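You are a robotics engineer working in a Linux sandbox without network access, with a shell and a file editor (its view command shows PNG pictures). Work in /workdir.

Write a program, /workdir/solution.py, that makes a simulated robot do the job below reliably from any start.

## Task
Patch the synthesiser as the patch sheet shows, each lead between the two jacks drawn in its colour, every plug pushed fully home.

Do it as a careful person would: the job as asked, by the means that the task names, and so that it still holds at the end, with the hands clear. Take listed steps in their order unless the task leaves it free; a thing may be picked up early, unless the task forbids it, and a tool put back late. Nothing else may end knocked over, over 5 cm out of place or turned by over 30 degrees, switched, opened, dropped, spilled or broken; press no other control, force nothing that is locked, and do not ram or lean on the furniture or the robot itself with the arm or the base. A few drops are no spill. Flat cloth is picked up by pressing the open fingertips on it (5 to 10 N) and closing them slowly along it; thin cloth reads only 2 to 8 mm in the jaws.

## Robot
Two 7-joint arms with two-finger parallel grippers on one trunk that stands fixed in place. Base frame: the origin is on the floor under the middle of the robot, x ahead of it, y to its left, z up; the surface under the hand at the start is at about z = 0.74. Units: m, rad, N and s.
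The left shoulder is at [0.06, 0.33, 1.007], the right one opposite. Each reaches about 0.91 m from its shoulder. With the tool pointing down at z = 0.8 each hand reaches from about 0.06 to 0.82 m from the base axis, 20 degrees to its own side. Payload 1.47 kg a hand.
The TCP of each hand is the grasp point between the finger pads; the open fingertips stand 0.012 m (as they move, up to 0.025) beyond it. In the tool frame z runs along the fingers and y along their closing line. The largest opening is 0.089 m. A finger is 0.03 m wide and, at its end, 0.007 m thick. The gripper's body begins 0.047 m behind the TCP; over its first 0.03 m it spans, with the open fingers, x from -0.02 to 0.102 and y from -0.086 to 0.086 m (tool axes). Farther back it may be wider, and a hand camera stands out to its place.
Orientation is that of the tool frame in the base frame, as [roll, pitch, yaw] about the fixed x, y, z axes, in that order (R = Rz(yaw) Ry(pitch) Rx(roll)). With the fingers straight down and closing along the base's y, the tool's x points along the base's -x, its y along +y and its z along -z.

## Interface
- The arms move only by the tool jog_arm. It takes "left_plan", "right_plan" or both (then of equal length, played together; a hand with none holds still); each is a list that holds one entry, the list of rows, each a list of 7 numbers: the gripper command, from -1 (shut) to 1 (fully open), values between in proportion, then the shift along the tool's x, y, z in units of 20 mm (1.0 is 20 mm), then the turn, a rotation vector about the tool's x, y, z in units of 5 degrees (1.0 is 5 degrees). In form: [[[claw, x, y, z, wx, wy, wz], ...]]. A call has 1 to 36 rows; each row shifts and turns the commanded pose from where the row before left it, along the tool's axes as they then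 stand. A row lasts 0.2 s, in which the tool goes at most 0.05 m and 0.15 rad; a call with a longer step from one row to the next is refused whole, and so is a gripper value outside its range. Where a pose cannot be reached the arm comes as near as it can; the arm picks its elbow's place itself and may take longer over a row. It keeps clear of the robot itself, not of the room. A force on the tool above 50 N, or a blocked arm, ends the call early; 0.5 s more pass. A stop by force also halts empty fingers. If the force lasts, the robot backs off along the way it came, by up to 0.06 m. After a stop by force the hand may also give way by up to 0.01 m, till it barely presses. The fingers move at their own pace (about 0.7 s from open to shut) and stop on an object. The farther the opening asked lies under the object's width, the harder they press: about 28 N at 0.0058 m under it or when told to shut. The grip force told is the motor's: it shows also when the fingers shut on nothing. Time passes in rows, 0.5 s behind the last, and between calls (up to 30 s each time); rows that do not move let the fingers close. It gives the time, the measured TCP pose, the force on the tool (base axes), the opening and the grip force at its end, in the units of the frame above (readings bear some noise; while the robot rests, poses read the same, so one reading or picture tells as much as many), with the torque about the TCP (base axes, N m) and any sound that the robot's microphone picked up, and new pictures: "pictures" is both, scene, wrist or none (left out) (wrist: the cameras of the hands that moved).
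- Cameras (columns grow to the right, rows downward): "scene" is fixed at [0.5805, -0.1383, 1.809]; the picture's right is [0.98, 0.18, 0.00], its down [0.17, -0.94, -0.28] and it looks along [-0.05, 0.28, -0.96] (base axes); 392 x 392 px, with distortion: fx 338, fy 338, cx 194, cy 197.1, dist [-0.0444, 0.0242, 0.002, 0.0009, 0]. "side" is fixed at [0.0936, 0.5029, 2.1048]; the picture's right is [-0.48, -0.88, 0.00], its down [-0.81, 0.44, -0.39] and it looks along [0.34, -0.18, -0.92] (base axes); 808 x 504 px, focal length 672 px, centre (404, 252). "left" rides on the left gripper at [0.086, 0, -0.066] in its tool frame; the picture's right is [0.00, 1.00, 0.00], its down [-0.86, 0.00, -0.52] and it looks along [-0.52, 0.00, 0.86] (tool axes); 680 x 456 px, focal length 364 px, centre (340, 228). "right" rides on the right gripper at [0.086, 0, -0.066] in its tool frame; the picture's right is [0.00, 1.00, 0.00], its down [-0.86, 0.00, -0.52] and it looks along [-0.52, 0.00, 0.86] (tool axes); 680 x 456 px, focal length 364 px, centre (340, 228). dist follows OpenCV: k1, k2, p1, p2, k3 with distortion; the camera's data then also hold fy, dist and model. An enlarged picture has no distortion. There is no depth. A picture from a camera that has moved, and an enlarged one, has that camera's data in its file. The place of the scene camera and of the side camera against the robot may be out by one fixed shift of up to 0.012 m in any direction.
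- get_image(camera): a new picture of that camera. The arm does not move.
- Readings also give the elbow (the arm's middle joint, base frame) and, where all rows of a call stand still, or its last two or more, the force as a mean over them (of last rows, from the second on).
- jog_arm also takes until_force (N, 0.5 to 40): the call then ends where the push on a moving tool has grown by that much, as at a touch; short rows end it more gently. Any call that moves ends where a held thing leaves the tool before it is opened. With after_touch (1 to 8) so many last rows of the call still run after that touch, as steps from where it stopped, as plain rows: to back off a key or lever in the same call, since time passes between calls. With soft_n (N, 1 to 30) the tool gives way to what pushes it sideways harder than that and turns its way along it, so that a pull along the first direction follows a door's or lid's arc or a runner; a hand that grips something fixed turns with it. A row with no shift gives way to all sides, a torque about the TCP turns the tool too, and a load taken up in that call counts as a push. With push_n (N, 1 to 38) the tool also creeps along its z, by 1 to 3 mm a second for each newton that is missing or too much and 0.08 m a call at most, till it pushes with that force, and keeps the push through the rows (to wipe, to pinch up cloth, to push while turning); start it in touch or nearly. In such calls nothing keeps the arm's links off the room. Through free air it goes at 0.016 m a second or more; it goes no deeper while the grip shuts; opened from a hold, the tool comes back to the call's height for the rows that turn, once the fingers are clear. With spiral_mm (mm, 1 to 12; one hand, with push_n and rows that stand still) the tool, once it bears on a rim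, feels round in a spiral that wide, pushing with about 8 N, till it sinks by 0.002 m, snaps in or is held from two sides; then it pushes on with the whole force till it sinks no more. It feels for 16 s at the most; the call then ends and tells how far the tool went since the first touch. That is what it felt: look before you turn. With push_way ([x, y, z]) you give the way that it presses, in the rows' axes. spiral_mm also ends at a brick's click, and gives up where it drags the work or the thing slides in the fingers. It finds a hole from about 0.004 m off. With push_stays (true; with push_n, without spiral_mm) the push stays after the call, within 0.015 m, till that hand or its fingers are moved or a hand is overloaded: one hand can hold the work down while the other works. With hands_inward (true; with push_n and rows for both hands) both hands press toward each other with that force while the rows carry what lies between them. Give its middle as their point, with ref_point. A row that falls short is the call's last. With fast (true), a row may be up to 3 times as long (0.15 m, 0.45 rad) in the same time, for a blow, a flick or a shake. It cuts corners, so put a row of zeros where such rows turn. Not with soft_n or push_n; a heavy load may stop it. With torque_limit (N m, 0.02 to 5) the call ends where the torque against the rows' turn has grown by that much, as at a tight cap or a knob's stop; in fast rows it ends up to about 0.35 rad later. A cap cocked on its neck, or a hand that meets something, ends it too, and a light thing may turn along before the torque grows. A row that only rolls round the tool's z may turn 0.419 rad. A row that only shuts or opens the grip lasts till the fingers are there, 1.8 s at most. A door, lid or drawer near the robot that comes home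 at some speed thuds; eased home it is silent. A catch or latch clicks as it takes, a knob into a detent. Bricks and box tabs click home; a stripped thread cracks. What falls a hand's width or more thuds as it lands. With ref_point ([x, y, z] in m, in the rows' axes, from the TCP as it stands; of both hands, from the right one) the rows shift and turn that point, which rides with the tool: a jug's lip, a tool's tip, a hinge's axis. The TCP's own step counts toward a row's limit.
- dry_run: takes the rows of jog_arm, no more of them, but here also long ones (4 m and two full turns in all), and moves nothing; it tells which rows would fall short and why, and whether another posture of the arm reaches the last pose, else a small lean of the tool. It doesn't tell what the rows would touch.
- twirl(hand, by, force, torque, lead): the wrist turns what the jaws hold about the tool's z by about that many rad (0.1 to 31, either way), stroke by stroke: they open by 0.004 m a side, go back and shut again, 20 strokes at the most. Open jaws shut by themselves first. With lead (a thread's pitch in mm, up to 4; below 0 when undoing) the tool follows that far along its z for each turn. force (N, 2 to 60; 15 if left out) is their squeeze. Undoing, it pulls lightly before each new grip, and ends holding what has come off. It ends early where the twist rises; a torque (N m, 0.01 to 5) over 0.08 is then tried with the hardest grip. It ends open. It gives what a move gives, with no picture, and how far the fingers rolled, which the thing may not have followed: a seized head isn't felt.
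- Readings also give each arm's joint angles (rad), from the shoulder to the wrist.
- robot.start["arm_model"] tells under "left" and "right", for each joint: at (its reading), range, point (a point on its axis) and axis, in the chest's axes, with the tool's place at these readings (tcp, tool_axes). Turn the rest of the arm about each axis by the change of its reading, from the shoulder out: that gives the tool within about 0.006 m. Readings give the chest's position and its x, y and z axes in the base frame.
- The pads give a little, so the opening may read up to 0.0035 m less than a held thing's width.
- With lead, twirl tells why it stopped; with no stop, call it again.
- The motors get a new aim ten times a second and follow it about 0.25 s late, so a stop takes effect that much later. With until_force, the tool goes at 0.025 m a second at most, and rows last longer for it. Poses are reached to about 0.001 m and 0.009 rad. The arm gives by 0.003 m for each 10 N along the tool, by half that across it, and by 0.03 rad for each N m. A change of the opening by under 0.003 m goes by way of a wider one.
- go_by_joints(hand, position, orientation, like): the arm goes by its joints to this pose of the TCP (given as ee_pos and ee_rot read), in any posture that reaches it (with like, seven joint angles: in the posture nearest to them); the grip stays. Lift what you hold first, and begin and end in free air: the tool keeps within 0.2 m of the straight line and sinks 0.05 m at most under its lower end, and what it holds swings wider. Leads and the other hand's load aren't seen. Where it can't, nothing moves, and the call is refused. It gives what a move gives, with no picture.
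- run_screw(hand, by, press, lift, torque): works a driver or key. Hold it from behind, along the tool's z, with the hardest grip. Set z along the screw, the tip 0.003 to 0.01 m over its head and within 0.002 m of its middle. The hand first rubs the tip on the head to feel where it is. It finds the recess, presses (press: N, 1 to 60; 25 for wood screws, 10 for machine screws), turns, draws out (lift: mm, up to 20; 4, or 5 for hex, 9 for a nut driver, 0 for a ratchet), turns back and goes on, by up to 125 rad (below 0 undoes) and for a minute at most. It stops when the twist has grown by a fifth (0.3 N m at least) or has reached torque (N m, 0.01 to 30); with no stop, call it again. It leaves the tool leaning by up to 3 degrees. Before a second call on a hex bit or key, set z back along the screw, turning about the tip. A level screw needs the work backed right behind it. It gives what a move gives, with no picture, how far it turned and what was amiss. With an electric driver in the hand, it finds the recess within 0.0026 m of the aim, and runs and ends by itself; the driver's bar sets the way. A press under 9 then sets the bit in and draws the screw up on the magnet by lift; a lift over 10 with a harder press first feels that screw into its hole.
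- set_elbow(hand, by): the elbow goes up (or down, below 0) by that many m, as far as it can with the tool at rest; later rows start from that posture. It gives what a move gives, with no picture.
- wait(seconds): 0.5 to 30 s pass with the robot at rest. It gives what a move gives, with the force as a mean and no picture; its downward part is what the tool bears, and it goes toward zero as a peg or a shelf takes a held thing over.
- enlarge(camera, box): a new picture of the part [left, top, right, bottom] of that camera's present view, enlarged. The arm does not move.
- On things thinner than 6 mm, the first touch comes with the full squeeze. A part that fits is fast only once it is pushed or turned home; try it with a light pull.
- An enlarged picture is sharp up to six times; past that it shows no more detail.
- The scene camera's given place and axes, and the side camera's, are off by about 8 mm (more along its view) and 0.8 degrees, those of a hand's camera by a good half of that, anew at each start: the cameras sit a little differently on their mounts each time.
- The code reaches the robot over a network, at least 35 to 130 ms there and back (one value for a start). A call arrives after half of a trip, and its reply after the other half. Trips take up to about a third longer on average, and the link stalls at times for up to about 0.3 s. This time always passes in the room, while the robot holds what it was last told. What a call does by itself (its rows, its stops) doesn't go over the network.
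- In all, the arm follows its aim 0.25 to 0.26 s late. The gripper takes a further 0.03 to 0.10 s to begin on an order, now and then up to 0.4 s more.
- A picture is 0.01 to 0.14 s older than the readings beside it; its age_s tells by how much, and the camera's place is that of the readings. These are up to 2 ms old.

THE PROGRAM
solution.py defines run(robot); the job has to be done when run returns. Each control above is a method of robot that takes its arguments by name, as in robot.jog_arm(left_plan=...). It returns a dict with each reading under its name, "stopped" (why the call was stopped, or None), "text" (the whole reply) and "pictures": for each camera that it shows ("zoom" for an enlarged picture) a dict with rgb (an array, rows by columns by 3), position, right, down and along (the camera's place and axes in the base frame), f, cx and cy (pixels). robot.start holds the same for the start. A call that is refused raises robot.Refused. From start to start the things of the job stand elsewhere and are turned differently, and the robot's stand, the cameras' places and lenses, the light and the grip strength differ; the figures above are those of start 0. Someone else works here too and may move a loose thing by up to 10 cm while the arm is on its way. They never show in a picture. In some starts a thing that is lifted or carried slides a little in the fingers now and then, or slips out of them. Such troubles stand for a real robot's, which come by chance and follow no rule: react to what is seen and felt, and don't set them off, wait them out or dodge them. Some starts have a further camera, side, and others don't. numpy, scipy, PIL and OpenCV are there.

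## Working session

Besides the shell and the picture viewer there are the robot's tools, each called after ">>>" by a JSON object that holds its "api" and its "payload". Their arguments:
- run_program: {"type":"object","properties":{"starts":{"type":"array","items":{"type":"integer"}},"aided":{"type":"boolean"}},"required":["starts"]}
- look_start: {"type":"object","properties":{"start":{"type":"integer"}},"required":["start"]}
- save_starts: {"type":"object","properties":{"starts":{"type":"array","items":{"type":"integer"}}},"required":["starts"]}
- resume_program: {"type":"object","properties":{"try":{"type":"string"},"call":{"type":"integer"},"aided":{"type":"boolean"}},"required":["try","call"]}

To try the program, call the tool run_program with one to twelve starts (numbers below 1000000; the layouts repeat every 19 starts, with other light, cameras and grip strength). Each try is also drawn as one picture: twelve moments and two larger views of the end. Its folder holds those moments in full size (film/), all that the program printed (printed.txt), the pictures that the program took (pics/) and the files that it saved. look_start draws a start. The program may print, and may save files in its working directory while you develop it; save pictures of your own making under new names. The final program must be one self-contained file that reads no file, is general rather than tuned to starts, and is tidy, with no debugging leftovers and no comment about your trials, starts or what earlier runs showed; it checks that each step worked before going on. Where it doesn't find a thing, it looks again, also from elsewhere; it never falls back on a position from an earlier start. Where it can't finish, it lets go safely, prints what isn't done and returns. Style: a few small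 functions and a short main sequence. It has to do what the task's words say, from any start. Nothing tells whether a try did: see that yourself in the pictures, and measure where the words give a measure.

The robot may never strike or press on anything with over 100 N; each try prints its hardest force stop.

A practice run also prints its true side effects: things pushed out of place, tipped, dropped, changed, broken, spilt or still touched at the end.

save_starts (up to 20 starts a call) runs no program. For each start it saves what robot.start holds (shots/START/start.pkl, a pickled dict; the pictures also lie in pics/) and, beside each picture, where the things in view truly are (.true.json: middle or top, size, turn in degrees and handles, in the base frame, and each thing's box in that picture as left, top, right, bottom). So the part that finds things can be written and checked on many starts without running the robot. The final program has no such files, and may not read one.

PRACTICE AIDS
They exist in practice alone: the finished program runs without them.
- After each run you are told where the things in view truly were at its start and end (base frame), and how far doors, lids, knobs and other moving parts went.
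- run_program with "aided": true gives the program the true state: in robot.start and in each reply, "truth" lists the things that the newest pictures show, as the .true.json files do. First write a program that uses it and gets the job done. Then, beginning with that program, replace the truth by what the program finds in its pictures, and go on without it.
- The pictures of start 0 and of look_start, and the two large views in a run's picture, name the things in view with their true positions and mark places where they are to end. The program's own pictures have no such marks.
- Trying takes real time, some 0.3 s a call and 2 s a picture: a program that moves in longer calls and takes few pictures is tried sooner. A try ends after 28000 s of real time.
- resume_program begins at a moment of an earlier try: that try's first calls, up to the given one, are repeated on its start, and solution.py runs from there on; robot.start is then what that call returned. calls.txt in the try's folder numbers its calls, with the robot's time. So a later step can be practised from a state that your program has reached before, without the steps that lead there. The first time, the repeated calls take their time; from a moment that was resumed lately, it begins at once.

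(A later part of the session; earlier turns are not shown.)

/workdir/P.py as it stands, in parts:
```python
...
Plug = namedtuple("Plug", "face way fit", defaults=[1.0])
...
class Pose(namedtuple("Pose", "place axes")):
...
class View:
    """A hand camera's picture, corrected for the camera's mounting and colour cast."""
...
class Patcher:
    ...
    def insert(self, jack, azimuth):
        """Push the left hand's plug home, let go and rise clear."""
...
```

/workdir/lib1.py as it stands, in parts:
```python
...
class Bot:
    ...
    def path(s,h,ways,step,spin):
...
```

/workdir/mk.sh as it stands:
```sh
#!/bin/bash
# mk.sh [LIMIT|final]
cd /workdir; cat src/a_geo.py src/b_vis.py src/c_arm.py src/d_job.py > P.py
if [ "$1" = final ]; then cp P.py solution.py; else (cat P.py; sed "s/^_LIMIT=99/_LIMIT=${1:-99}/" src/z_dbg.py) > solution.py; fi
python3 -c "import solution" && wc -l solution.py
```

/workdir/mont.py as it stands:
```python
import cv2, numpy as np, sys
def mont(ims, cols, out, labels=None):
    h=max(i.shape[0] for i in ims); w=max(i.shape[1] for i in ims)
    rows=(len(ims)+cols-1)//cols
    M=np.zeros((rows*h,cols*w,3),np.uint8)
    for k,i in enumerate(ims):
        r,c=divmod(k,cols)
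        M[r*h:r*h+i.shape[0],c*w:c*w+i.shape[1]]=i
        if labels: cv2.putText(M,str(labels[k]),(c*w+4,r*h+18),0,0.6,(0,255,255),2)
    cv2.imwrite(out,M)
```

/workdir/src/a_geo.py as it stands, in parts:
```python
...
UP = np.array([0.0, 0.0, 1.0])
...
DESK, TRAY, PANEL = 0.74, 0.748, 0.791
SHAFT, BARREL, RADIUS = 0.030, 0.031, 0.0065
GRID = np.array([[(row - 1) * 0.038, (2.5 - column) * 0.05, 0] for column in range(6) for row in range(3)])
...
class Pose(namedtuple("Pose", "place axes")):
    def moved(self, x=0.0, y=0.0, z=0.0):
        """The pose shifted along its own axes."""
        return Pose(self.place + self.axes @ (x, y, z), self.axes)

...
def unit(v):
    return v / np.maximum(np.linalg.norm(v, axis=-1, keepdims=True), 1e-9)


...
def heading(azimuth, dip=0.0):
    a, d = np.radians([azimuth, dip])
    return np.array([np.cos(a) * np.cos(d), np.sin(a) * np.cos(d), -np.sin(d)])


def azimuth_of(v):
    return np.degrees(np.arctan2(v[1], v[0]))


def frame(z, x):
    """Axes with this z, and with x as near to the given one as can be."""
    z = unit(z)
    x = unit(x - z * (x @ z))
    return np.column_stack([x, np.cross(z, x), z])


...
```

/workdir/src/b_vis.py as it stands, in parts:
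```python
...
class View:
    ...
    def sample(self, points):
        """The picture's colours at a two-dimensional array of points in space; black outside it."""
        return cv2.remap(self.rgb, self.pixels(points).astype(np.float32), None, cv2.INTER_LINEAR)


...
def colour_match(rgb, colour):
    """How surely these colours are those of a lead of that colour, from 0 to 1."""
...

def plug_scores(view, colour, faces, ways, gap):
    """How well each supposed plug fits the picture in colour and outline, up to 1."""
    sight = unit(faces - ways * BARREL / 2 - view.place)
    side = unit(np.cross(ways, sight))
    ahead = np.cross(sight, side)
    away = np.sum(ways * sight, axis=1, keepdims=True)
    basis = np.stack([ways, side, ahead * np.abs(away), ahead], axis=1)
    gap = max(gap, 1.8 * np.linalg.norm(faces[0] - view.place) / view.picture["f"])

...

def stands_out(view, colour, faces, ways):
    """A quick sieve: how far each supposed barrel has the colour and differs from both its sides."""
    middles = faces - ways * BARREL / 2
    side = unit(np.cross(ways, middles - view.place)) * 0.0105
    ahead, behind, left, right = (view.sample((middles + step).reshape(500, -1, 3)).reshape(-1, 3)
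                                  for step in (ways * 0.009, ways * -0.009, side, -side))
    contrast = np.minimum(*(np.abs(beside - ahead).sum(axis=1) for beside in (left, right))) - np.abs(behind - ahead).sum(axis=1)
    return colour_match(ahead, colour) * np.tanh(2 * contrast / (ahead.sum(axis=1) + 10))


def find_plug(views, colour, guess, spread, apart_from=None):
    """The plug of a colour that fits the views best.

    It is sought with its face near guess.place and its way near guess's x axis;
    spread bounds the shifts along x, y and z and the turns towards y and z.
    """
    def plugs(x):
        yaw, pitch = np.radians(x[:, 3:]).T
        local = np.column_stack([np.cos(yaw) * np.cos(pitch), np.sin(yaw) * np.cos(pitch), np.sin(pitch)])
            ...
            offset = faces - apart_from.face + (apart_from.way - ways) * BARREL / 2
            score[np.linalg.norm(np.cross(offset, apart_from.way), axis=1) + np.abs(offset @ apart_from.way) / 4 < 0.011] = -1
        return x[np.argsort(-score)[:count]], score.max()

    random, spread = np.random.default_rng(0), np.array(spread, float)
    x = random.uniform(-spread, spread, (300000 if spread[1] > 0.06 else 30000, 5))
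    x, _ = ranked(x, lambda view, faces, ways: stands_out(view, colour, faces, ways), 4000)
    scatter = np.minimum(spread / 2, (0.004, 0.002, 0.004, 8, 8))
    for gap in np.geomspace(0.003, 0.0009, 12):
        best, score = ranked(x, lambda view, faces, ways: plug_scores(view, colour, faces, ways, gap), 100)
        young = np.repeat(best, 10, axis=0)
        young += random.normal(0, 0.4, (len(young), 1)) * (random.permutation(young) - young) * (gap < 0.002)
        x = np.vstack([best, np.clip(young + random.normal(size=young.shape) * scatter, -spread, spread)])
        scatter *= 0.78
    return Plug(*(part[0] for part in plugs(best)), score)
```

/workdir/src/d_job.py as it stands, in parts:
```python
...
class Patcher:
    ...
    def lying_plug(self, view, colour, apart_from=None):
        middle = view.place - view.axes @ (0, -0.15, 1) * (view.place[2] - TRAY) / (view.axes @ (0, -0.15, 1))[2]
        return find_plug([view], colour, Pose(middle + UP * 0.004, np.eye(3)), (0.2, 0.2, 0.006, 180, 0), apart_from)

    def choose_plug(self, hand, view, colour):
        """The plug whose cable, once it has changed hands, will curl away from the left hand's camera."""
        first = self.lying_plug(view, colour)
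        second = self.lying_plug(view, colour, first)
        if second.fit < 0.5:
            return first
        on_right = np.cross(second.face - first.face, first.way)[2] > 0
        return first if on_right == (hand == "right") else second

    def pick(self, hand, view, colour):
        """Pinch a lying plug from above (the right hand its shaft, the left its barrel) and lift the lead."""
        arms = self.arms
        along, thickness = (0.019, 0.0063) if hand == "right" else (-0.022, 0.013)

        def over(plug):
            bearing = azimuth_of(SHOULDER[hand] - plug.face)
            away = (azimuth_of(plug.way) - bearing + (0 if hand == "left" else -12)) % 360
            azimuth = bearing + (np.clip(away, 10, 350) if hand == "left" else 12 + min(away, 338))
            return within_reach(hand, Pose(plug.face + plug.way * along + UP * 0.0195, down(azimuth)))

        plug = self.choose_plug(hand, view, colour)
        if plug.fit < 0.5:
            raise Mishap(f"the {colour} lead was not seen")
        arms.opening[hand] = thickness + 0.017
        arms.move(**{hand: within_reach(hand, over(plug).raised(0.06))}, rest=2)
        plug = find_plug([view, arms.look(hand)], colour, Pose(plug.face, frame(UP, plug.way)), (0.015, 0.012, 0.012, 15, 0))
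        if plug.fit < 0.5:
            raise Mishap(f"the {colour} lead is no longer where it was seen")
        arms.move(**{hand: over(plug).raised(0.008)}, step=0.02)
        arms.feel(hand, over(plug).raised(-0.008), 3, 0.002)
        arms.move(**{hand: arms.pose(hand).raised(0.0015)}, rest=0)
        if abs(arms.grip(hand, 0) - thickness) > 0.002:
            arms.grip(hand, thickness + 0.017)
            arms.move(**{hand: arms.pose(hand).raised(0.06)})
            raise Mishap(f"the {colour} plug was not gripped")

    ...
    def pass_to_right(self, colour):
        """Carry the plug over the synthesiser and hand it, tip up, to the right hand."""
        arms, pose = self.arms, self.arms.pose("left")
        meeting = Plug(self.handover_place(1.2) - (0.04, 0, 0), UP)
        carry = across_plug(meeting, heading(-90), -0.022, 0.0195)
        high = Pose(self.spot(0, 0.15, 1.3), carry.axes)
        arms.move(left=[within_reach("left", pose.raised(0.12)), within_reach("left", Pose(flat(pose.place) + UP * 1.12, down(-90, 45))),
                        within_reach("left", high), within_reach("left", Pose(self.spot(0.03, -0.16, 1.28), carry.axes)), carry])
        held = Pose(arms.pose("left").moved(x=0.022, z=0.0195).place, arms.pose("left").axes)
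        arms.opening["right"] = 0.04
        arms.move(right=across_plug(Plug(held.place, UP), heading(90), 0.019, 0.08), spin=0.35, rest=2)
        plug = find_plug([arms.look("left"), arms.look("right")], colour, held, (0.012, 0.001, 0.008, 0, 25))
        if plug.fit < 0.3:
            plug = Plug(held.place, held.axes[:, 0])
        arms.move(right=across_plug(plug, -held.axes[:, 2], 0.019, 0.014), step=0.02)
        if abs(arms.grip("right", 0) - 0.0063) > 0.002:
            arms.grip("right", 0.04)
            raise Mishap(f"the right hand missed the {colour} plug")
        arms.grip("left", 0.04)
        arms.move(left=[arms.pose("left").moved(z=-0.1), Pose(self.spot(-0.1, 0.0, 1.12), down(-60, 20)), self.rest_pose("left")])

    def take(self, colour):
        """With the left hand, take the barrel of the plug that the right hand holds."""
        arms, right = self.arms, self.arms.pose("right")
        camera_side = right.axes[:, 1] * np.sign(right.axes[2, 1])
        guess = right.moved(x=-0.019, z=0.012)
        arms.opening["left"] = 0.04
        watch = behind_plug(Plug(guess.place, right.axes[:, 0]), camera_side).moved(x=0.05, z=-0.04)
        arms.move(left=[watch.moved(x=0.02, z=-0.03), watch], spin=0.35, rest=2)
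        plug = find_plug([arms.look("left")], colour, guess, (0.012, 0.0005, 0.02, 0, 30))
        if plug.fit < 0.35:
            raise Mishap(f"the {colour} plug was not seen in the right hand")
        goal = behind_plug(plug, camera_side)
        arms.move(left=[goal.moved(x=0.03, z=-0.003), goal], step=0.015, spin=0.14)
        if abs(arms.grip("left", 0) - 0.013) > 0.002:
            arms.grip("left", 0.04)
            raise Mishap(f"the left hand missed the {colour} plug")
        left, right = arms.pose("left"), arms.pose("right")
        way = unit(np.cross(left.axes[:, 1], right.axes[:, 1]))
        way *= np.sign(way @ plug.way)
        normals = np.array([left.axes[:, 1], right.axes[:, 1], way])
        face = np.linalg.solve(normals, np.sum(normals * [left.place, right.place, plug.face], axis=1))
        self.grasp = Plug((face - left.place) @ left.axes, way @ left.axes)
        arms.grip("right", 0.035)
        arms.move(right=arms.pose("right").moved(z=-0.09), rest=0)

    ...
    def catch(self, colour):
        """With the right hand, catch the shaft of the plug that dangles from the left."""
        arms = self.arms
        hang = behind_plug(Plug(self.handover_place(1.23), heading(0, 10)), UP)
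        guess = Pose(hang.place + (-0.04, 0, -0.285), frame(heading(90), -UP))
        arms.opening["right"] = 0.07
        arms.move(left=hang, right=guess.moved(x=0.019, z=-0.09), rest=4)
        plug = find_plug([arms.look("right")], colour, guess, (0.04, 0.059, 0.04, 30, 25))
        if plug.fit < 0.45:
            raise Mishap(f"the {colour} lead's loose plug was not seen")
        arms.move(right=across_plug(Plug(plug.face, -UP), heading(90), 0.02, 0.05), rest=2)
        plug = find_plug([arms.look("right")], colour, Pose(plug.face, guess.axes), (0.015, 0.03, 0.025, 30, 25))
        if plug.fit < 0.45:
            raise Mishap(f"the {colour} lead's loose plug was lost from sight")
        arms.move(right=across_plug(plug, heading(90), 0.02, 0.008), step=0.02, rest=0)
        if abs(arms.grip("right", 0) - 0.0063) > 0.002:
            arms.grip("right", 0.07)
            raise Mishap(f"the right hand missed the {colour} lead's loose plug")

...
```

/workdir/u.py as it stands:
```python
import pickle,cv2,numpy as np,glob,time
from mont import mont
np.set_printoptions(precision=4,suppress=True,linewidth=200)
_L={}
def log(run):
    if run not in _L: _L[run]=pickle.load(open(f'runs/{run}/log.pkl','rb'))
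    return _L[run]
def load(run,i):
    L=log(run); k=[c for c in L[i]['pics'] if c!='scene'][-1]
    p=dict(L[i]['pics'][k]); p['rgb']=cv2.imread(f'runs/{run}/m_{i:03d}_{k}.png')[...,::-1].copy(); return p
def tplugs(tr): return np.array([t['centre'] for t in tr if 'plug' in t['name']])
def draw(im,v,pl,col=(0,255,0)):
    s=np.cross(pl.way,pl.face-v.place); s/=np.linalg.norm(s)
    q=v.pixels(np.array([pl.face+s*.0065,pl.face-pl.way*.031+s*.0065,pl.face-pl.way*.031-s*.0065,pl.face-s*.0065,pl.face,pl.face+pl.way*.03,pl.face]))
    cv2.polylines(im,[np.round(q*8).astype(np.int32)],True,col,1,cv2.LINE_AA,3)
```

View /workdir/v/b.png

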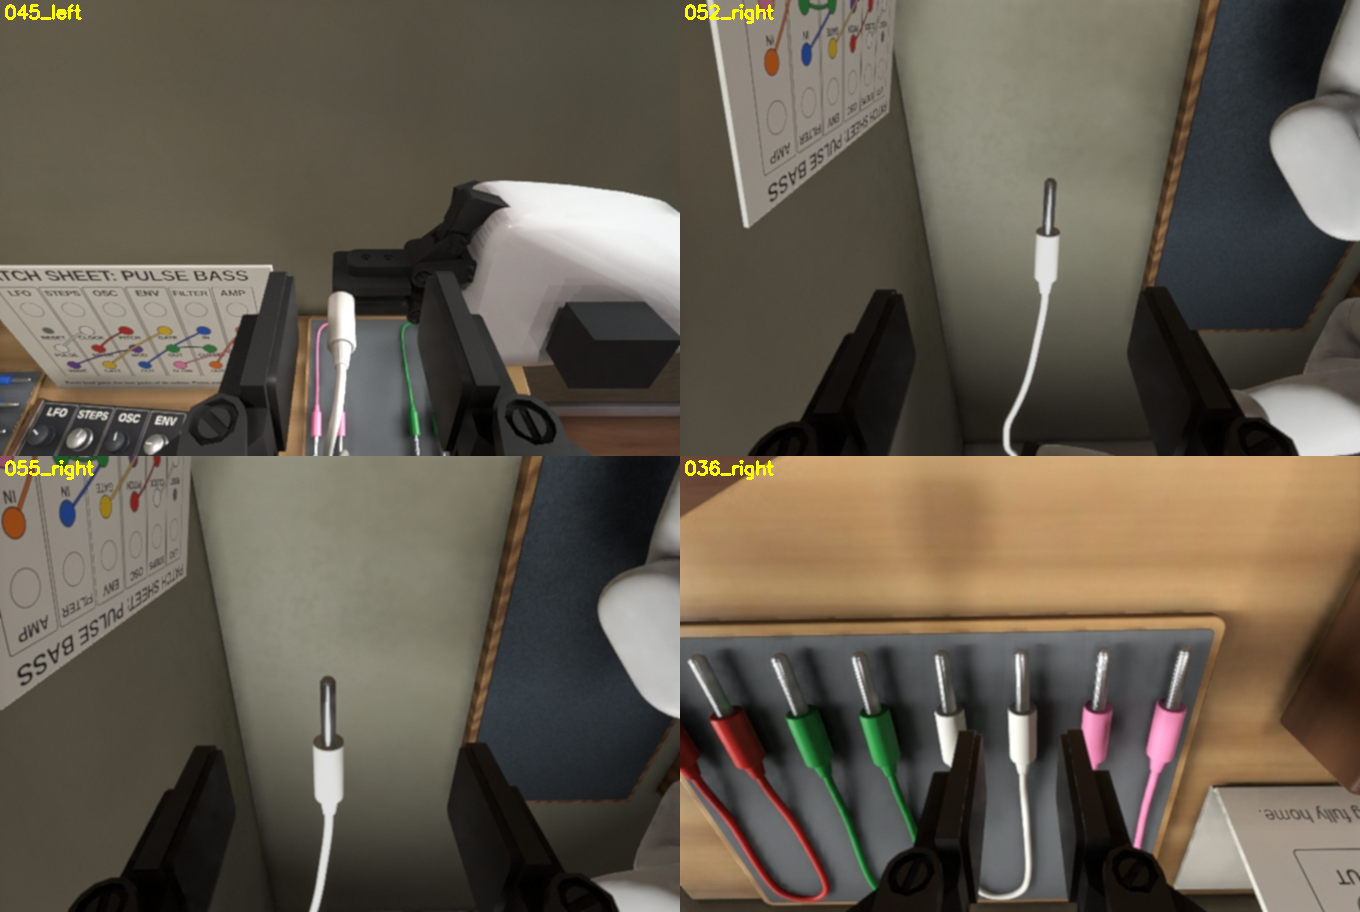

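View /workdir/v/a.png

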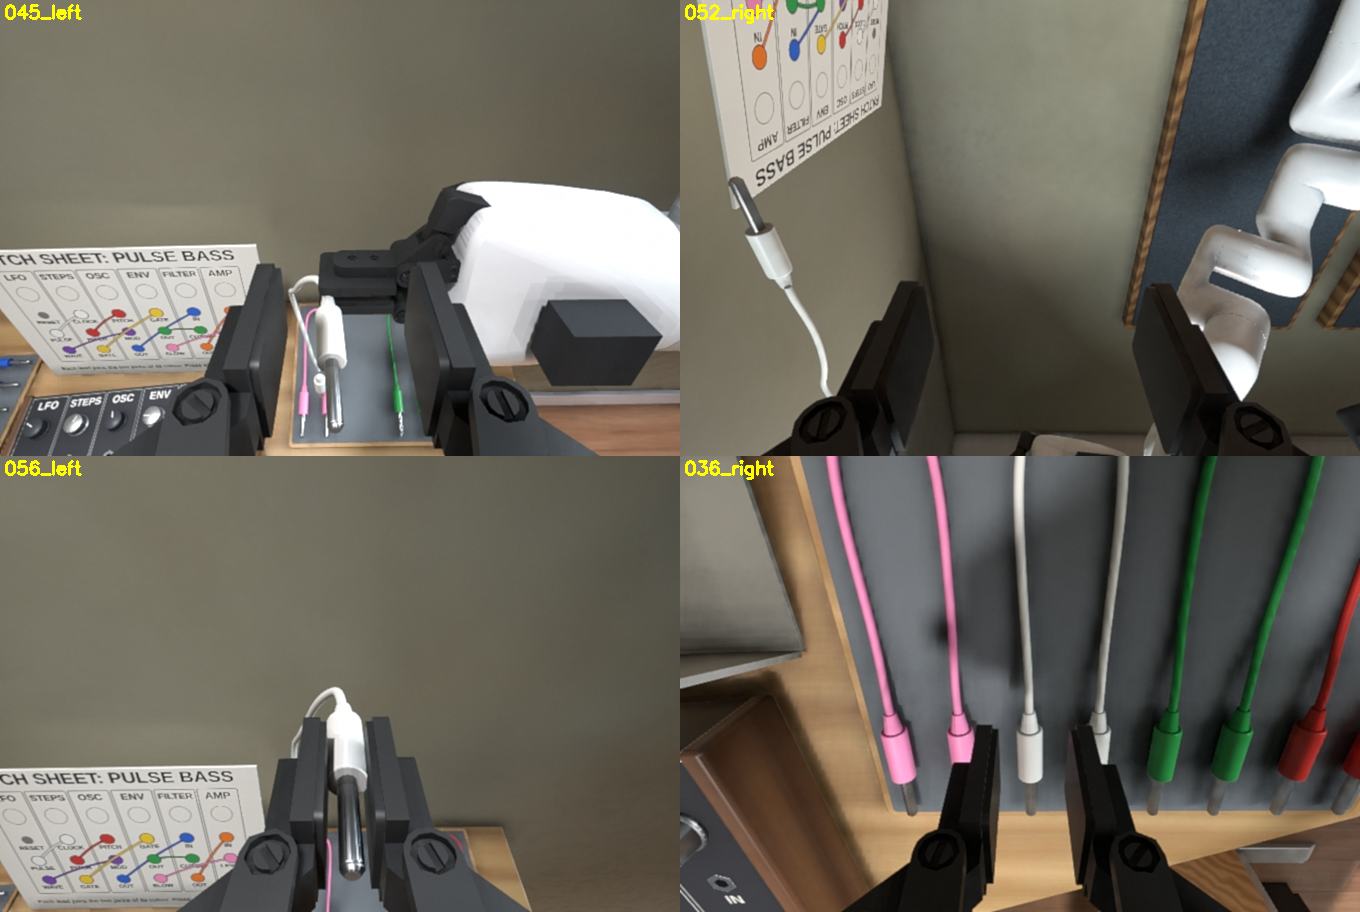

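```bash
cd /workdir && cat > ov.py <<'E'
# ov.py RUN idx... : overlay of logged find_plug results
import sys
from P import *
from u import *
def calib(run):
    L=log(run); c=[r for r in L if r['name']=='calibrate'][-1]['out']; cast={}
    for r in L:
        if r['name']=='colour_cast': cast[[k for k in L[r['args'][0][1]]['pics'] if k!='scene'][-1]]=r['out']
    return Pose(*c[0]),c[1],cast
def view(run,i):
    _,mt,cast=calib(run); h=[k for k in log(run)[i]['pics'] if k!='scene'][-1]
    return View(load(run,i),mt[h],cast[h])
def crop(v,p,size=330,truth=None):
    c=v.pixels(p.face-p.way*.005); h=0.05*364/np.linalg.norm(p.face-v.place); z=size/2/h
    M=np.array([[z,0,-z*(c[0]-h)],[0,z,-z*(c[1]-h)]]); im=cv2.warpAffine(v.picture['rgb'][...,::-1],M,(size,size),flags=cv2.INTER_CUBIC)
    class W:
        place=v.place
        def pixels(s,q): return v.pixels(q)*z+M[:,2]
    draw(im,W(),p)
    if truth is not None:
        for q in W().pixels(truth): cv2.circle(im,tuple(int(a) for a in np.clip(q,-999,9999)),3,(0,0,255),-1)
    return im
if __name__=='__main__':
    ims=[];names=[]
    for a in sys.argv[1:]:
        if '_' in a: run=a; continue
        r=log(run)[int(a)]
        for _,i in r['args'][0]:
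            tr=log(run)[i].get('truth'); T=tplugs(tr) if tr else None
            ims.append(crop(view(run,i),Plug(*r['out']),truth=T if T is not None and len(T) else None)); names.append(f"{a} {r['out'][2]:.2f}")
    mont(ims,4,'v/a.png',names)
E
python3 ov.py 006_start0 33 34 37 46 53 56 006_start16 33 34 37 46; python3 - <<'E'
import sys; sys.path.insert(0,'/workdir')
import os; os.chdir('/workdir')
from u import *
L=log('006_start0')
for i in (36,45,52,55,58): print(i,[(t['name'],t.get('centre'),t.get('size')) for t in L[i]['truth'] if 'white' in t['name']])
E
```

```text
36 []
45 []
52 []
55 []
58 []
```

View /workdir/v/a.png

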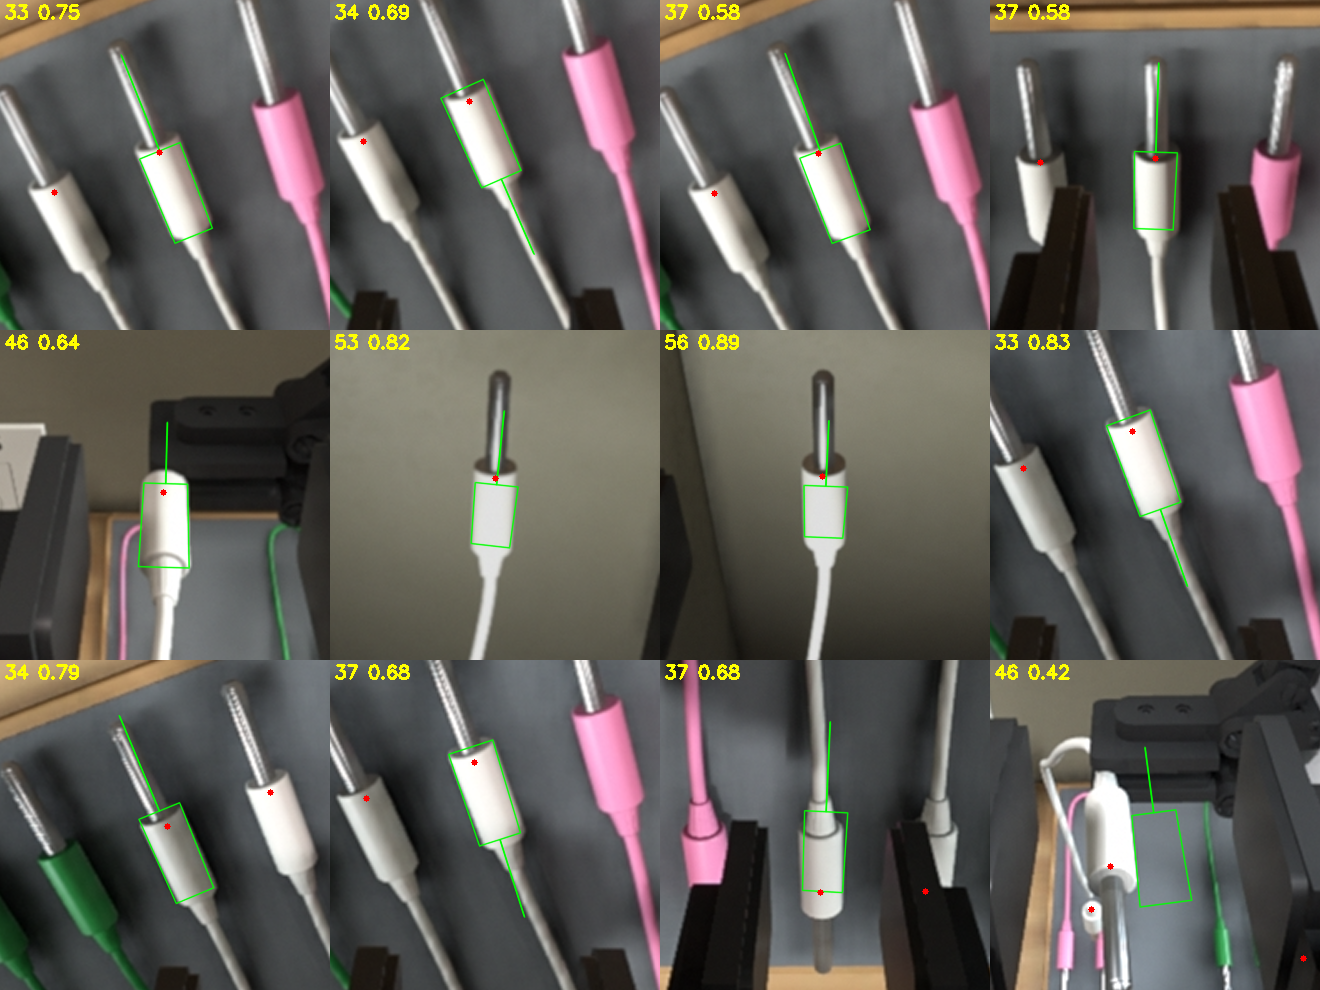

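```bash
cd /workdir && python3 - <<'E'
from u import *
a=load('006_start0',55)['rgb'][205:375,290:370]; b=load('006_start16',36)['rgb'][220:370,310:390]; c=load('006_start0',36)['rgb'][180:350,300:380]; d=load('006_start0',45)['rgb'][270:400,300:380]
ims=[cv2.resize(x[...,::-1],None,fx=4.2,fy=4.2,interpolation=cv2.INTER_CUBIC) for x in (a,b,c,d)]
ims=[cv2.copyMakeBorder(i,0,720-i.shape[0],0,0,0) for i in ims]
cv2.imwrite('v/a.png',np.hstack(ims))
L=log('006_start0')
print([ (t['name'],t.get('centre'),t.get('size')) for t in L[55]['truth']])
E
```

```text
[('synthesiser cable', [0.541, -0.052, 1.122], None), ('synthesiser cable plug', [0.602, -0.057, 1.23], [0.013, 0.013, 0.07]), ('synthesiser cable plug', [0.525, -0.045, 0.955], [0.013, 0.013, 0.07]), ('synthesiser cable', [0.6, 0.552, 0.751], None), ('synthesiser cable plug', [0.584, 0.451, 0.754], [0.013, 0.013, 0.07]), ('synthesiser cable plug', [0.618, 0.451, 0.754], [0.013, 0.013, 0.07]), ('synthesiser cable', [0.719, -0.241, 0.751], None), ('synthesiser cable plug', [0.618, -0.224, 0.754], [0.013, 0.013, 0.07]), ('synthesiser cable plug', [0.619, -0.258, 0.755], [0.013, 0.013, 0.07]), ('synthesiser cable', [0.462, 0.55, 0.751], None), ('synthesiser cable plug', [0.446, 0.45, 0.754], [0.013, 0.013, 0.07]), ('synthesiser cable plug', [0.48, 0.45, 0.754], [0.013, 0.013, 0.07]), ('synthesiser cable', [0.669, 0.552, 0.751], None), ('synthesiser cable plug', [0.653, 0.451, 0.754], [0.013, 0.013, 0.07]), ('synthesiser cable plug', [0.687, 0.452, 0.754], [0.013, 0.013, 0.07]), ('synthesiser cable', [0.719, -0.172, 0.751], None)]
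```

View /workdir/v/a.png

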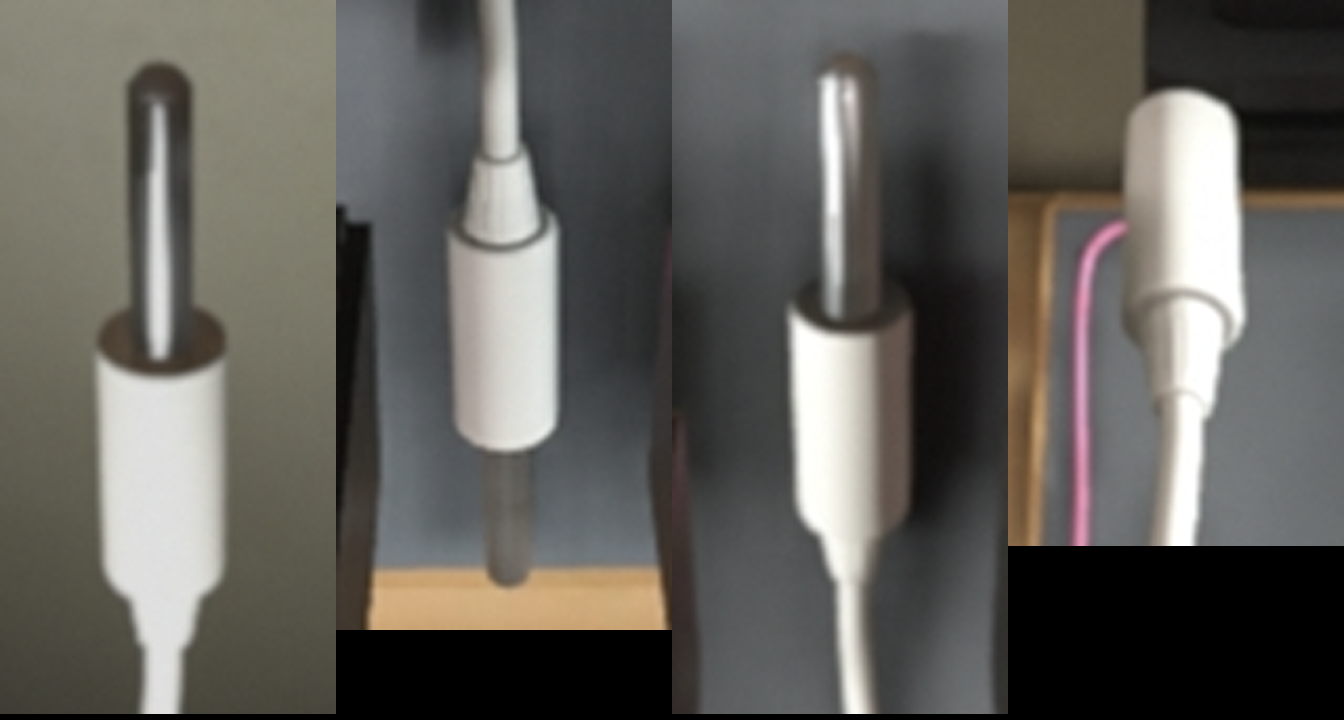

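```bash
cd /workdir && cat t11.py | head -40; python3 lg.py 005_start0 2>&1 | head -30; ls runs/005_start0 runs/004_start0 | head -80
```

```text
from P import *
from u import *
cal=pickle.load(open('cal5.pkl','rb')); ims=[]
for s,(panel,mt,cast) in cal.items():
    run=f'005_start{s}'; S=panel[0]
    for i,h,c,cols in ((22,'right',S+(.11,-.35,0),'pink white green red'),(11,'left',S+(.05,.26,0),'yellow orange purple blue')):
        v=View(load(run,i),mt[h],cast[h]); T=tplugs(log(run)[i]['truth']); im=np.ascontiguousarray(v.picture['rgb'][...,::-1]); txt=[]
        g=Pose(np.r_[c[:2],TRAY+RADIUS],np.eye(3)); t=time.time()
        for col in cols.split()+(["white","red"] if h=="left" else ["orange"]):
            first=None
            for n in range(2):
                p=find_plug([v],col,g,(.18,.2,0,180,0),first); sc=find_plug.score
                if p is None: txt.append('%s-%.2f'%(col[:2],sc)); break
                first=p; draw(im,v,p); e=T-(p.face-.005*p.way); e=e[np.linalg.norm(e,axis=1).argmin()]*1000
                txt.append('%s %.2f az%d'%(col[:2],sc,azimuth_of(p.way)%360)+(' (%.1f,%.1f,%.1f)'%tuple(e) if np.linalg.norm(e)<20 else ''))
        print(s,h[0],'%.1fs'%(time.time()-t),'; '.join(txt)); ims.append(im[30:330,100:560])
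mont(ims[:8],4,'v/a.png')
Traceback (most recent call last):
  File "/workdir/lg.py", line 38, in <module>
    s=line(L,i)
  File "/workdir/lg.py", line 7, in line
    r=L[i]; n=r['name']; s=f"{i} {r['who']}"
                                  ~^^^^^^^
KeyError: 'who'
runs/004_start0:
calls.txt
film
film.png
log.pkl
m_003_right.png
m_003_scene.png
m_004_left.png
m_005_left.png
m_005_scene.png
m_007_right.png
m_007_scene.png
m_009_left.png
m_009_right.png
m_009_scene.png
m_010_right.png
m_011_right.png
m_012_right.png
m_013_right.png
m_013_scene.png
m_014_left.png
m_014_right.png
m_014_scene.png
m_015_left.png
m_015_right.png
m_015_scene.png
m_016_left.png
m_017_left.png
m_017_scene.png
m_019_left.png
m_020_left.png
m_022_left.png
m_022_scene.png
m_023_left.png
m_023_scene.png
m_024_left.png
m_025_left.png
m_025_scene.png
m_027_right.png
m_027_scene.png
m_029_left.png
m_029_scene.png
m_030_left.png
m_031_left.png
m_031_scene.png
m_033_left.png
m_034_left.png
m_036_left.png
m_036_scene.png
m_037_left.png
m_037_scene.png
m_038_left.png
m_038_scene.png
pics
printed.txt
solution.py

runs/005_start0:
cal.pkl
calls.txt
film
film.png
log.pkl
m_001_left.png
m_003_left.png
m_005_left.png
m_007_left.png
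m_009_left.png
m_011_left.png
m_013_left.png
m_016_right.png
m_018_right.png
m_020_right.png
m_022_right.png
m_024_right.png
m_025_zoom.png
pics
printed.txt
solution.py
```

```bash
cd /workdir && cp -r src src_v1 && python3 - <<'E'
s=open('src/b_vis.py').read()
a=s.index('def plug_scores'); b=s.index('def stands_out')
new='''def plug_scores(view, colour, faces, ways, gap, bare):
    """How well each supposed plug fits the picture in colour and outline, up to 1."""
    sight = unit(faces - view.place)
    side = unit(np.cross(ways, sight))
    basis = np.stack([ways, side, np.cross(ways, side), np.cross(sight, side)], axis=1) / 1000
    gap = max(gap, 800 * np.linalg.norm(faces[0] - view.place) / view.picture["f"])
    across, ahead = np.eye(4)[[1, 3]]

    def colours(rows):
        """Rows give millimetres along the plug, across it, round it towards the camera, and ahead in the picture."""
        return view.sample(faces[:, None] + np.array(rows) @ basis)

    def step(rows, offset):
        return np.linalg.norm(colours(rows + offset) - colours(rows - offset), axis=2)

    def edge(rows, normal, tangent):
        strength = np.maximum(step(rows, normal * gap) - step(rows, tangent * gap), 0)
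        return (strength / (strength + 14)).mean(axis=1)

    def flanks(alongs, radii):
        return [edge([(along, sign * radius, 0, 0) for along, radius in np.broadcast(alongs, radii)], across, ahead) for sign in (1, -1)]

    def rim(along, offsets):
        return edge([(along, offset, np.sqrt(6.5 ** 2 - offset ** 2), 0) for offset in offsets], ahead, across)

    match = colour_match(colours([(-along, offset, 5, 0) for along in (4, 14, 24) for offset in (-3, 3)] + [(-36, 0, 3, 0)]), colour).mean(axis=1)
    barrel = [*flanks(np.linspace(-2, -26, 5), 6.5), rim(0, (-4, -1.5, 1.5, 4))]
    tail = np.mean([*flanks((-34, -37, -39), (3.8, 3.3, 3)), *flanks((-45, -48), 2.1), rim(-28, (-5.5, 5.5))], axis=0)
    plain = 1 - edge([(-along, offset, 5, 0) for along in np.linspace(5, 23, 5) for offset in (-3, 3)], ahead, across)
    score = 0.14 * sum(barrel) + 0.2 * np.min(barrel, axis=0) + 0.38 * tail
    if bare:
        shaft = np.mean(flanks(np.linspace(8, 26, 4), 3.2), axis=0) + edge([(26.8, 0, 0, 3.2)], ahead, across) / 2
        score = 0.7 * score + 0.2 * (shaft - np.mean(flanks((35, 39, 43), 2.4), axis=0))
    return match * plain * score


'''
s=s[:a]+new+s[b:]
s=s.replace('def find_plug(views, colour, guess, spread, apart_from=None):','def find_plug(views, colour, guess, spread, apart_from=None, bare=True):')
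s=s.replace('np.geomspace(0.003, 0.0009, 12)','np.geomspace(2.5, 0.3, 14)').replace('plug_scores(view, colour, faces, ways, gap)','plug_scores(view, colour, faces, ways, gap, bare)').replace('(gap < 0.002)','(gap < 1.5)').replace('ways * 0.009, ways * -0.009','ways * 0.008, ways * -0.008')
open('src/b_vis.py','w').write(s)
s=open('src/a_geo.py').read().replace('0.030, 0.031, 0.0065','0.030, 0.028, 0.0065'); open('src/a_geo.py','w').write(s)
s=open('u.py').read().replace('.031','.028'); open('u.py','w').write(s)
E
./mk.sh 2
cat > t13.py <<'E'
from P import *
from u import *
import ov,sys
cal=pickle.load(open('cal5.pkl','rb')); ims=[]; names=[]
ZS=float(sys.argv[1]) if len(sys.argv)>1 else 0
def job(s):
    panel,mt,cast=cal[s]; run=f'005_start{s}'; S=panel[0]; out=[]
    for i,h,c,cols,az in ((22,'right',S+(.11,-.35,0),'pink white green red',180),(11,'left',S+(.05,.26,0),'yellow orange purple blue',270)):
        v=View(load(run,i),mt[h],cast[h]); T=tplugs(log(run)[i]['truth']); txt=[]
        g=Pose(np.r_[c[:2],TRAY+RADIUS],np.eye(3)); t=time.time()
        for col in cols.split()+(["white","red"] if h=="left" else ["orange"]):
            first=None
            for n in range(2 if col in cols else 1):
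                p=find_plug([v],col,g,(.18,.2,ZS,180,0),first)
                first=p; e=T-(p.face-.005*p.way); e=e[np.linalg.norm(e,axis=1).argmin()]*1000
                d=(azimuth_of(p.way)-az+180)%360-180
                txt.append('%s %.2f'%(col[:2],p.fit)+(' !%d'%d if abs(d)>12 else '')+(' (%.0f,%.0f)'%tuple(e[:2]) if 1.5<np.linalg.norm(e)<30 else ''))
                if col=='white' and col in cols:
                    r=find_plug([v],col,Pose(p.face-p.way*.028,frame(UP,-p.way)),(.012,.003,0,8,0)); txt[-1]+=' rev%.2f'%r.fit
        out.append(f'{s} {h[0]} %.1fs '%(time.time()-t)+'; '.join(txt))
    return out
from multiprocessing import Pool
cv2.setNumThreads(1)
for o in Pool(2).map(job,list(cal)): print('\n'.join(o))
E
OMP_NUM_THREADS=1 OPENBLAS_NUM_THREADS=1 python3 t13.py
```

```text
730 solution.py
0 r 18.4s pi 0.74; pi 0.72; wh 0.76 rev0.46; wh 0.74 rev0.45; gr 0.56; gr 0.55; re 0.57; re 0.52; or 0.17 (2,-4)
0 l 17.4s ye 0.69; ye 0.69; or 0.64; or 0.63; pu 0.54; pu 0.53; bl 0.61; bl 0.62; wh 0.31 !-85; re 0.00 !-84
1 r 18.0s pi 0.72; pi 0.73; wh 0.80 rev0.47; wh 0.80 rev0.46; gr 0.63; gr 0.59; re 0.69; re 0.69; or 0.18 !91
1 l 17.9s ye 0.77; ye 0.75; or 0.70; or 0.69; pu 0.58; pu 0.56 (1,-1); bl 0.67 (1,-2); bl 0.65 (1,-2); wh 0.37 !85; re 0.00 !167
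3 r 18.7s pi 0.82; pi 0.79; wh 0.84 rev0.56; wh 0.84 rev0.59; gr 0.68; gr 0.65; re 0.65; re 0.64; or 0.23
3 l 17.8s ye 0.74; ye 0.69; or 0.70; or 0.72; pu 0.61 (-2,0); pu 0.56; bl 0.63 (0,1); bl 0.57 (-0,2); wh 0.40 !-20 (-15,1); re 0.00 !70
8 r 18.6s pi 0.81; pi 0.79; wh 0.80 rev0.49; wh 0.80 rev0.54; gr 0.64; gr 0.61; re 0.69; re 0.69; or 0.11 (-2,-4)
8 l 17.5s ye 0.76 (-0,1); ye 0.74; or 0.68; or 0.64; pu 0.55; pu 0.55; bl 0.61 (0,-1); bl 0.60 (1,-1); wh 0.37 !84; re 0.00 !-84
11 r 19.3s pi 0.80; pi 0.79; wh 0.76 rev0.52; wh 0.75 rev0.51; gr 0.52; gr 0.54; re 0.61; re 0.58; or 0.08 !98
11 l 18.0s ye 0.72; ye 0.72; or 0.64; or 0.62; pu 0.49; pu 0.46; bl 0.57; bl 0.55; wh 0.42 !88; re 0.00 !-163
15 r 18.2s pi 0.78; pi 0.76; wh 0.80 rev0.55; wh 0.79 rev0.52; gr 0.59; gr 0.52; re 0.65; re 0.56; or 0.10 (6,9)
15 l 18.2s ye 0.70; ye 0.70; or 0.65; or 0.62; pu 0.52; pu 0.46 (1,0); bl 0.54; bl 0.50 (1,-1); wh 0.34; re 0.00 !129
16 r 18.4s pi 0.81; pi 0.78; wh 0.80 rev0.47; wh 0.78 rev0.44; gr 0.59; gr 0.55; re 0.58; re 0.56 (-0,-1); or 0.14 (-1,-4)
16 l 18.5s ye 0.77; ye 0.77; or 0.69; or 0.69; pu 0.58; pu 0.54; bl 0.63 (2,1); bl 0.64; wh 0.41 !96; re 0.00 !-84
```

```bash
cd /workdir && cat > redo.py <<'E'
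# redo.py RUN idx... : rerun logged find_plug calls with the present code
from ov import *
ims=[];names=[]
for a in sys.argv[1:]:
    if '_' in a: run=a; continue
    r=log(run)[int(a)]; ar=r['args']; vs=[view(run,i) for _,i in ar[0]]; t=time.time()
    kw=dict(r['kw']); 
    if 'take' in r['who'] and 'bare' not in kw: kw['bare']=False
    p=find_plug(vs,ar[1],Pose(*ar[2]),ar[3],*[Plug(*x) if x else None for x in ar[4:]],**kw)
    for v,(_,i) in zip(vs,ar[0]):
        tr=log(run)[i].get('truth'); T=tplugs(tr) if tr else None
        ims.append(crop(v,p,truth=T if T is not None and len(T) else None)); names.append(f"{a} {p.fit:.2f}")
    e=''
    if T is not None and len(T): e=T-(p.face-.005*p.way); e=(e[np.linalg.norm(e,axis=1).argmin()]*1000).round(1)
    print(run,a,'%.2f'%p.fit,p.way.round(2),e,'%.1fs'%(time.time()-t))
mont(ims,4,'v/a.png',names)
E
python3 redo.py 006_start0 33 34 37 46 53 56 006_start16 33 34 37 46
```

```text
006_start0 33 0.71 [-1.  0.  0.] [-0.5 -0.6 -2.2] 1.8s
006_start0 34 0.67 [-1.  0.  0.] [-0.2 -0.5 -4. ] 1.9s
006_start0 37 0.69 [-1. -0.  0.] [-0.5 -0.4 -2.5] 2.4s
006_start0 46 0.69 [ 0.94  0.01 -0.34] [ 1.3 -0.1  0.3] 0.9s
006_start0 53 0.80 [-0.03  0.19 -0.98] [-0.2 -2.5 -3.4] 1.4s
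006_start0 56 0.78 [-0.02  0.16 -0.99] [ 0.2 -2.  -3.2] 1.2s
006_start16 33 0.75 [-1.    0.01  0.  ] [-2.1  0.2  3.9] 2.0s
006_start16 34 0.74 [-1. -0.  0.] [-3.4  3.   7.3] 1.9s
006_start16 37 0.44 [ 1.   -0.05  0.  ] [-20.7   0.7   1.8] 2.2s
006_start16 46 0.55 [ 0.94  0.07 -0.34] [-18.   -1.    6.4] 1.1s
```

View /workdir/v/a.png

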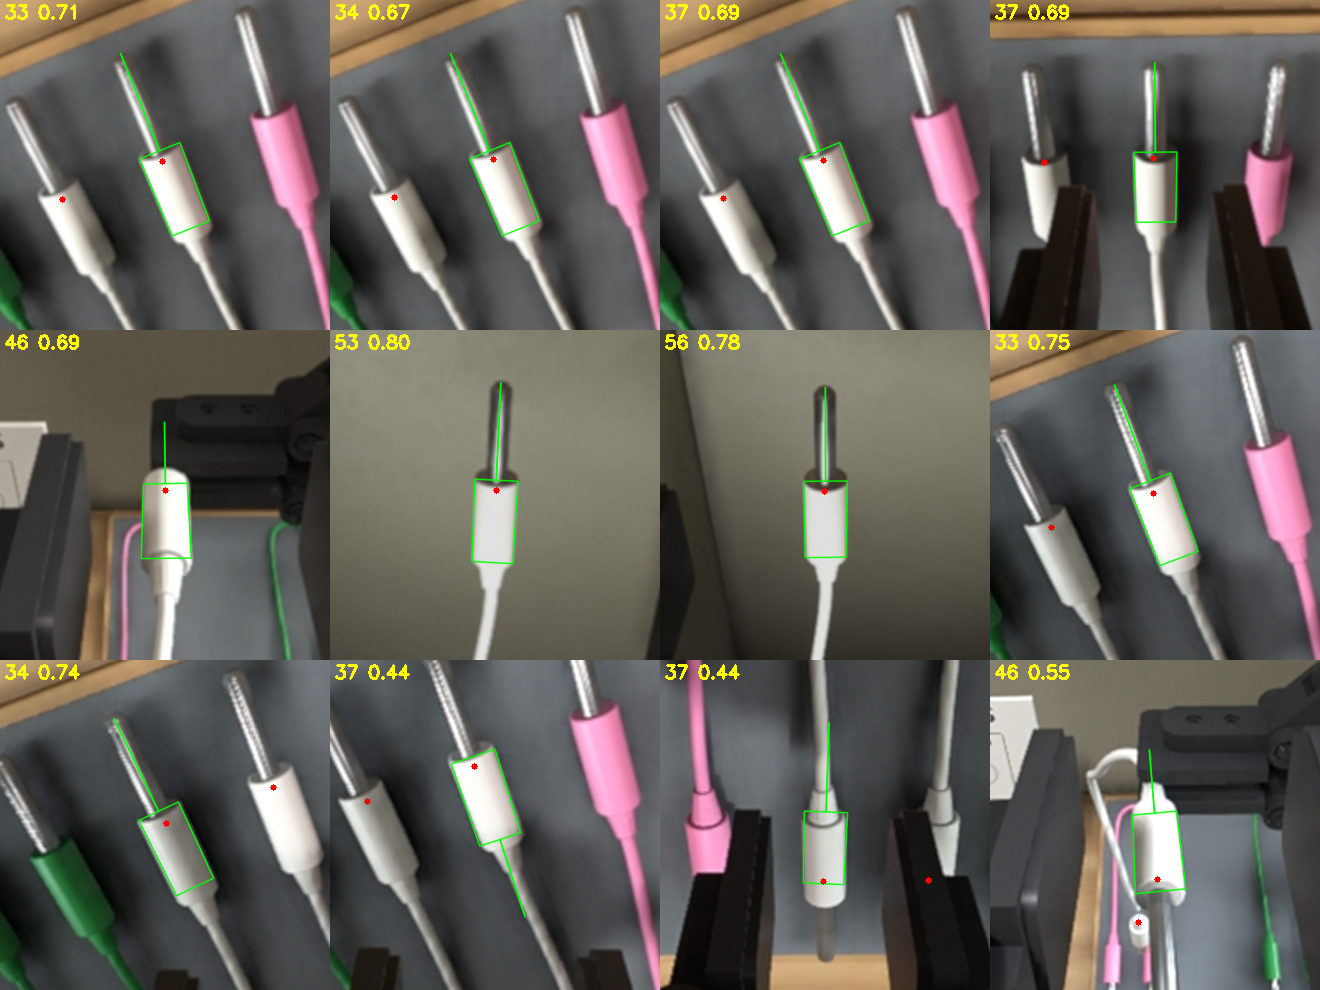

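```bash
cd /workdir && python3 - <<'E'
s=open('src/d_job.py').read()
s=s.replace("Pose(middle + UP * 0.004, np.eye(3)), (0.2, 0.2, 0.006, 180, 0)","Pose(middle + UP * RADIUS, np.eye(3)), (0.2, 0.2, 0, 180, 0)")
s=s.replace("(0.019, 0.0063)","(0.021, 0.0063)").replace("(-0.022, 0.013)","(-0.02, 0.013)").replace("-0.022, 0.0195","-0.02, 0.0195").replace("moved(x=0.022, z=0.0195)","moved(x=0.02, z=0.0195)")
s=s.replace("0.019, 0.","0.021, 0.").replace("x=-0.019","x=-0.021").replace("x=0.019","x=0.021").replace("heading(90), 0.02, 0.0","heading(90), 0.022, 0.0")
s=s.replace("(0.012, 0.0005, 0.02, 0, 30))","(0.012, 0.0005, 0.02, 0, 30), bare=False)")
s=s.replace("second.fit < 0.5","second.fit < 0.7 * first.fit").replace("plug.fit < 0.5:","plug.fit < 0.35:").replace("plug.fit < 0.45","plug.fit < 0.35")
s=s.replace("(0.012, 0.001, 0.008, 0, 25))\n        if plug.fit < 0.3:","(0.012, 0.001, 0.008, 0, 25))\n        if plug.fit < 0.2:")
open('src/d_job.py','w').write(s)
E
./mk.sh 3
```

```text
730 solution.py
```

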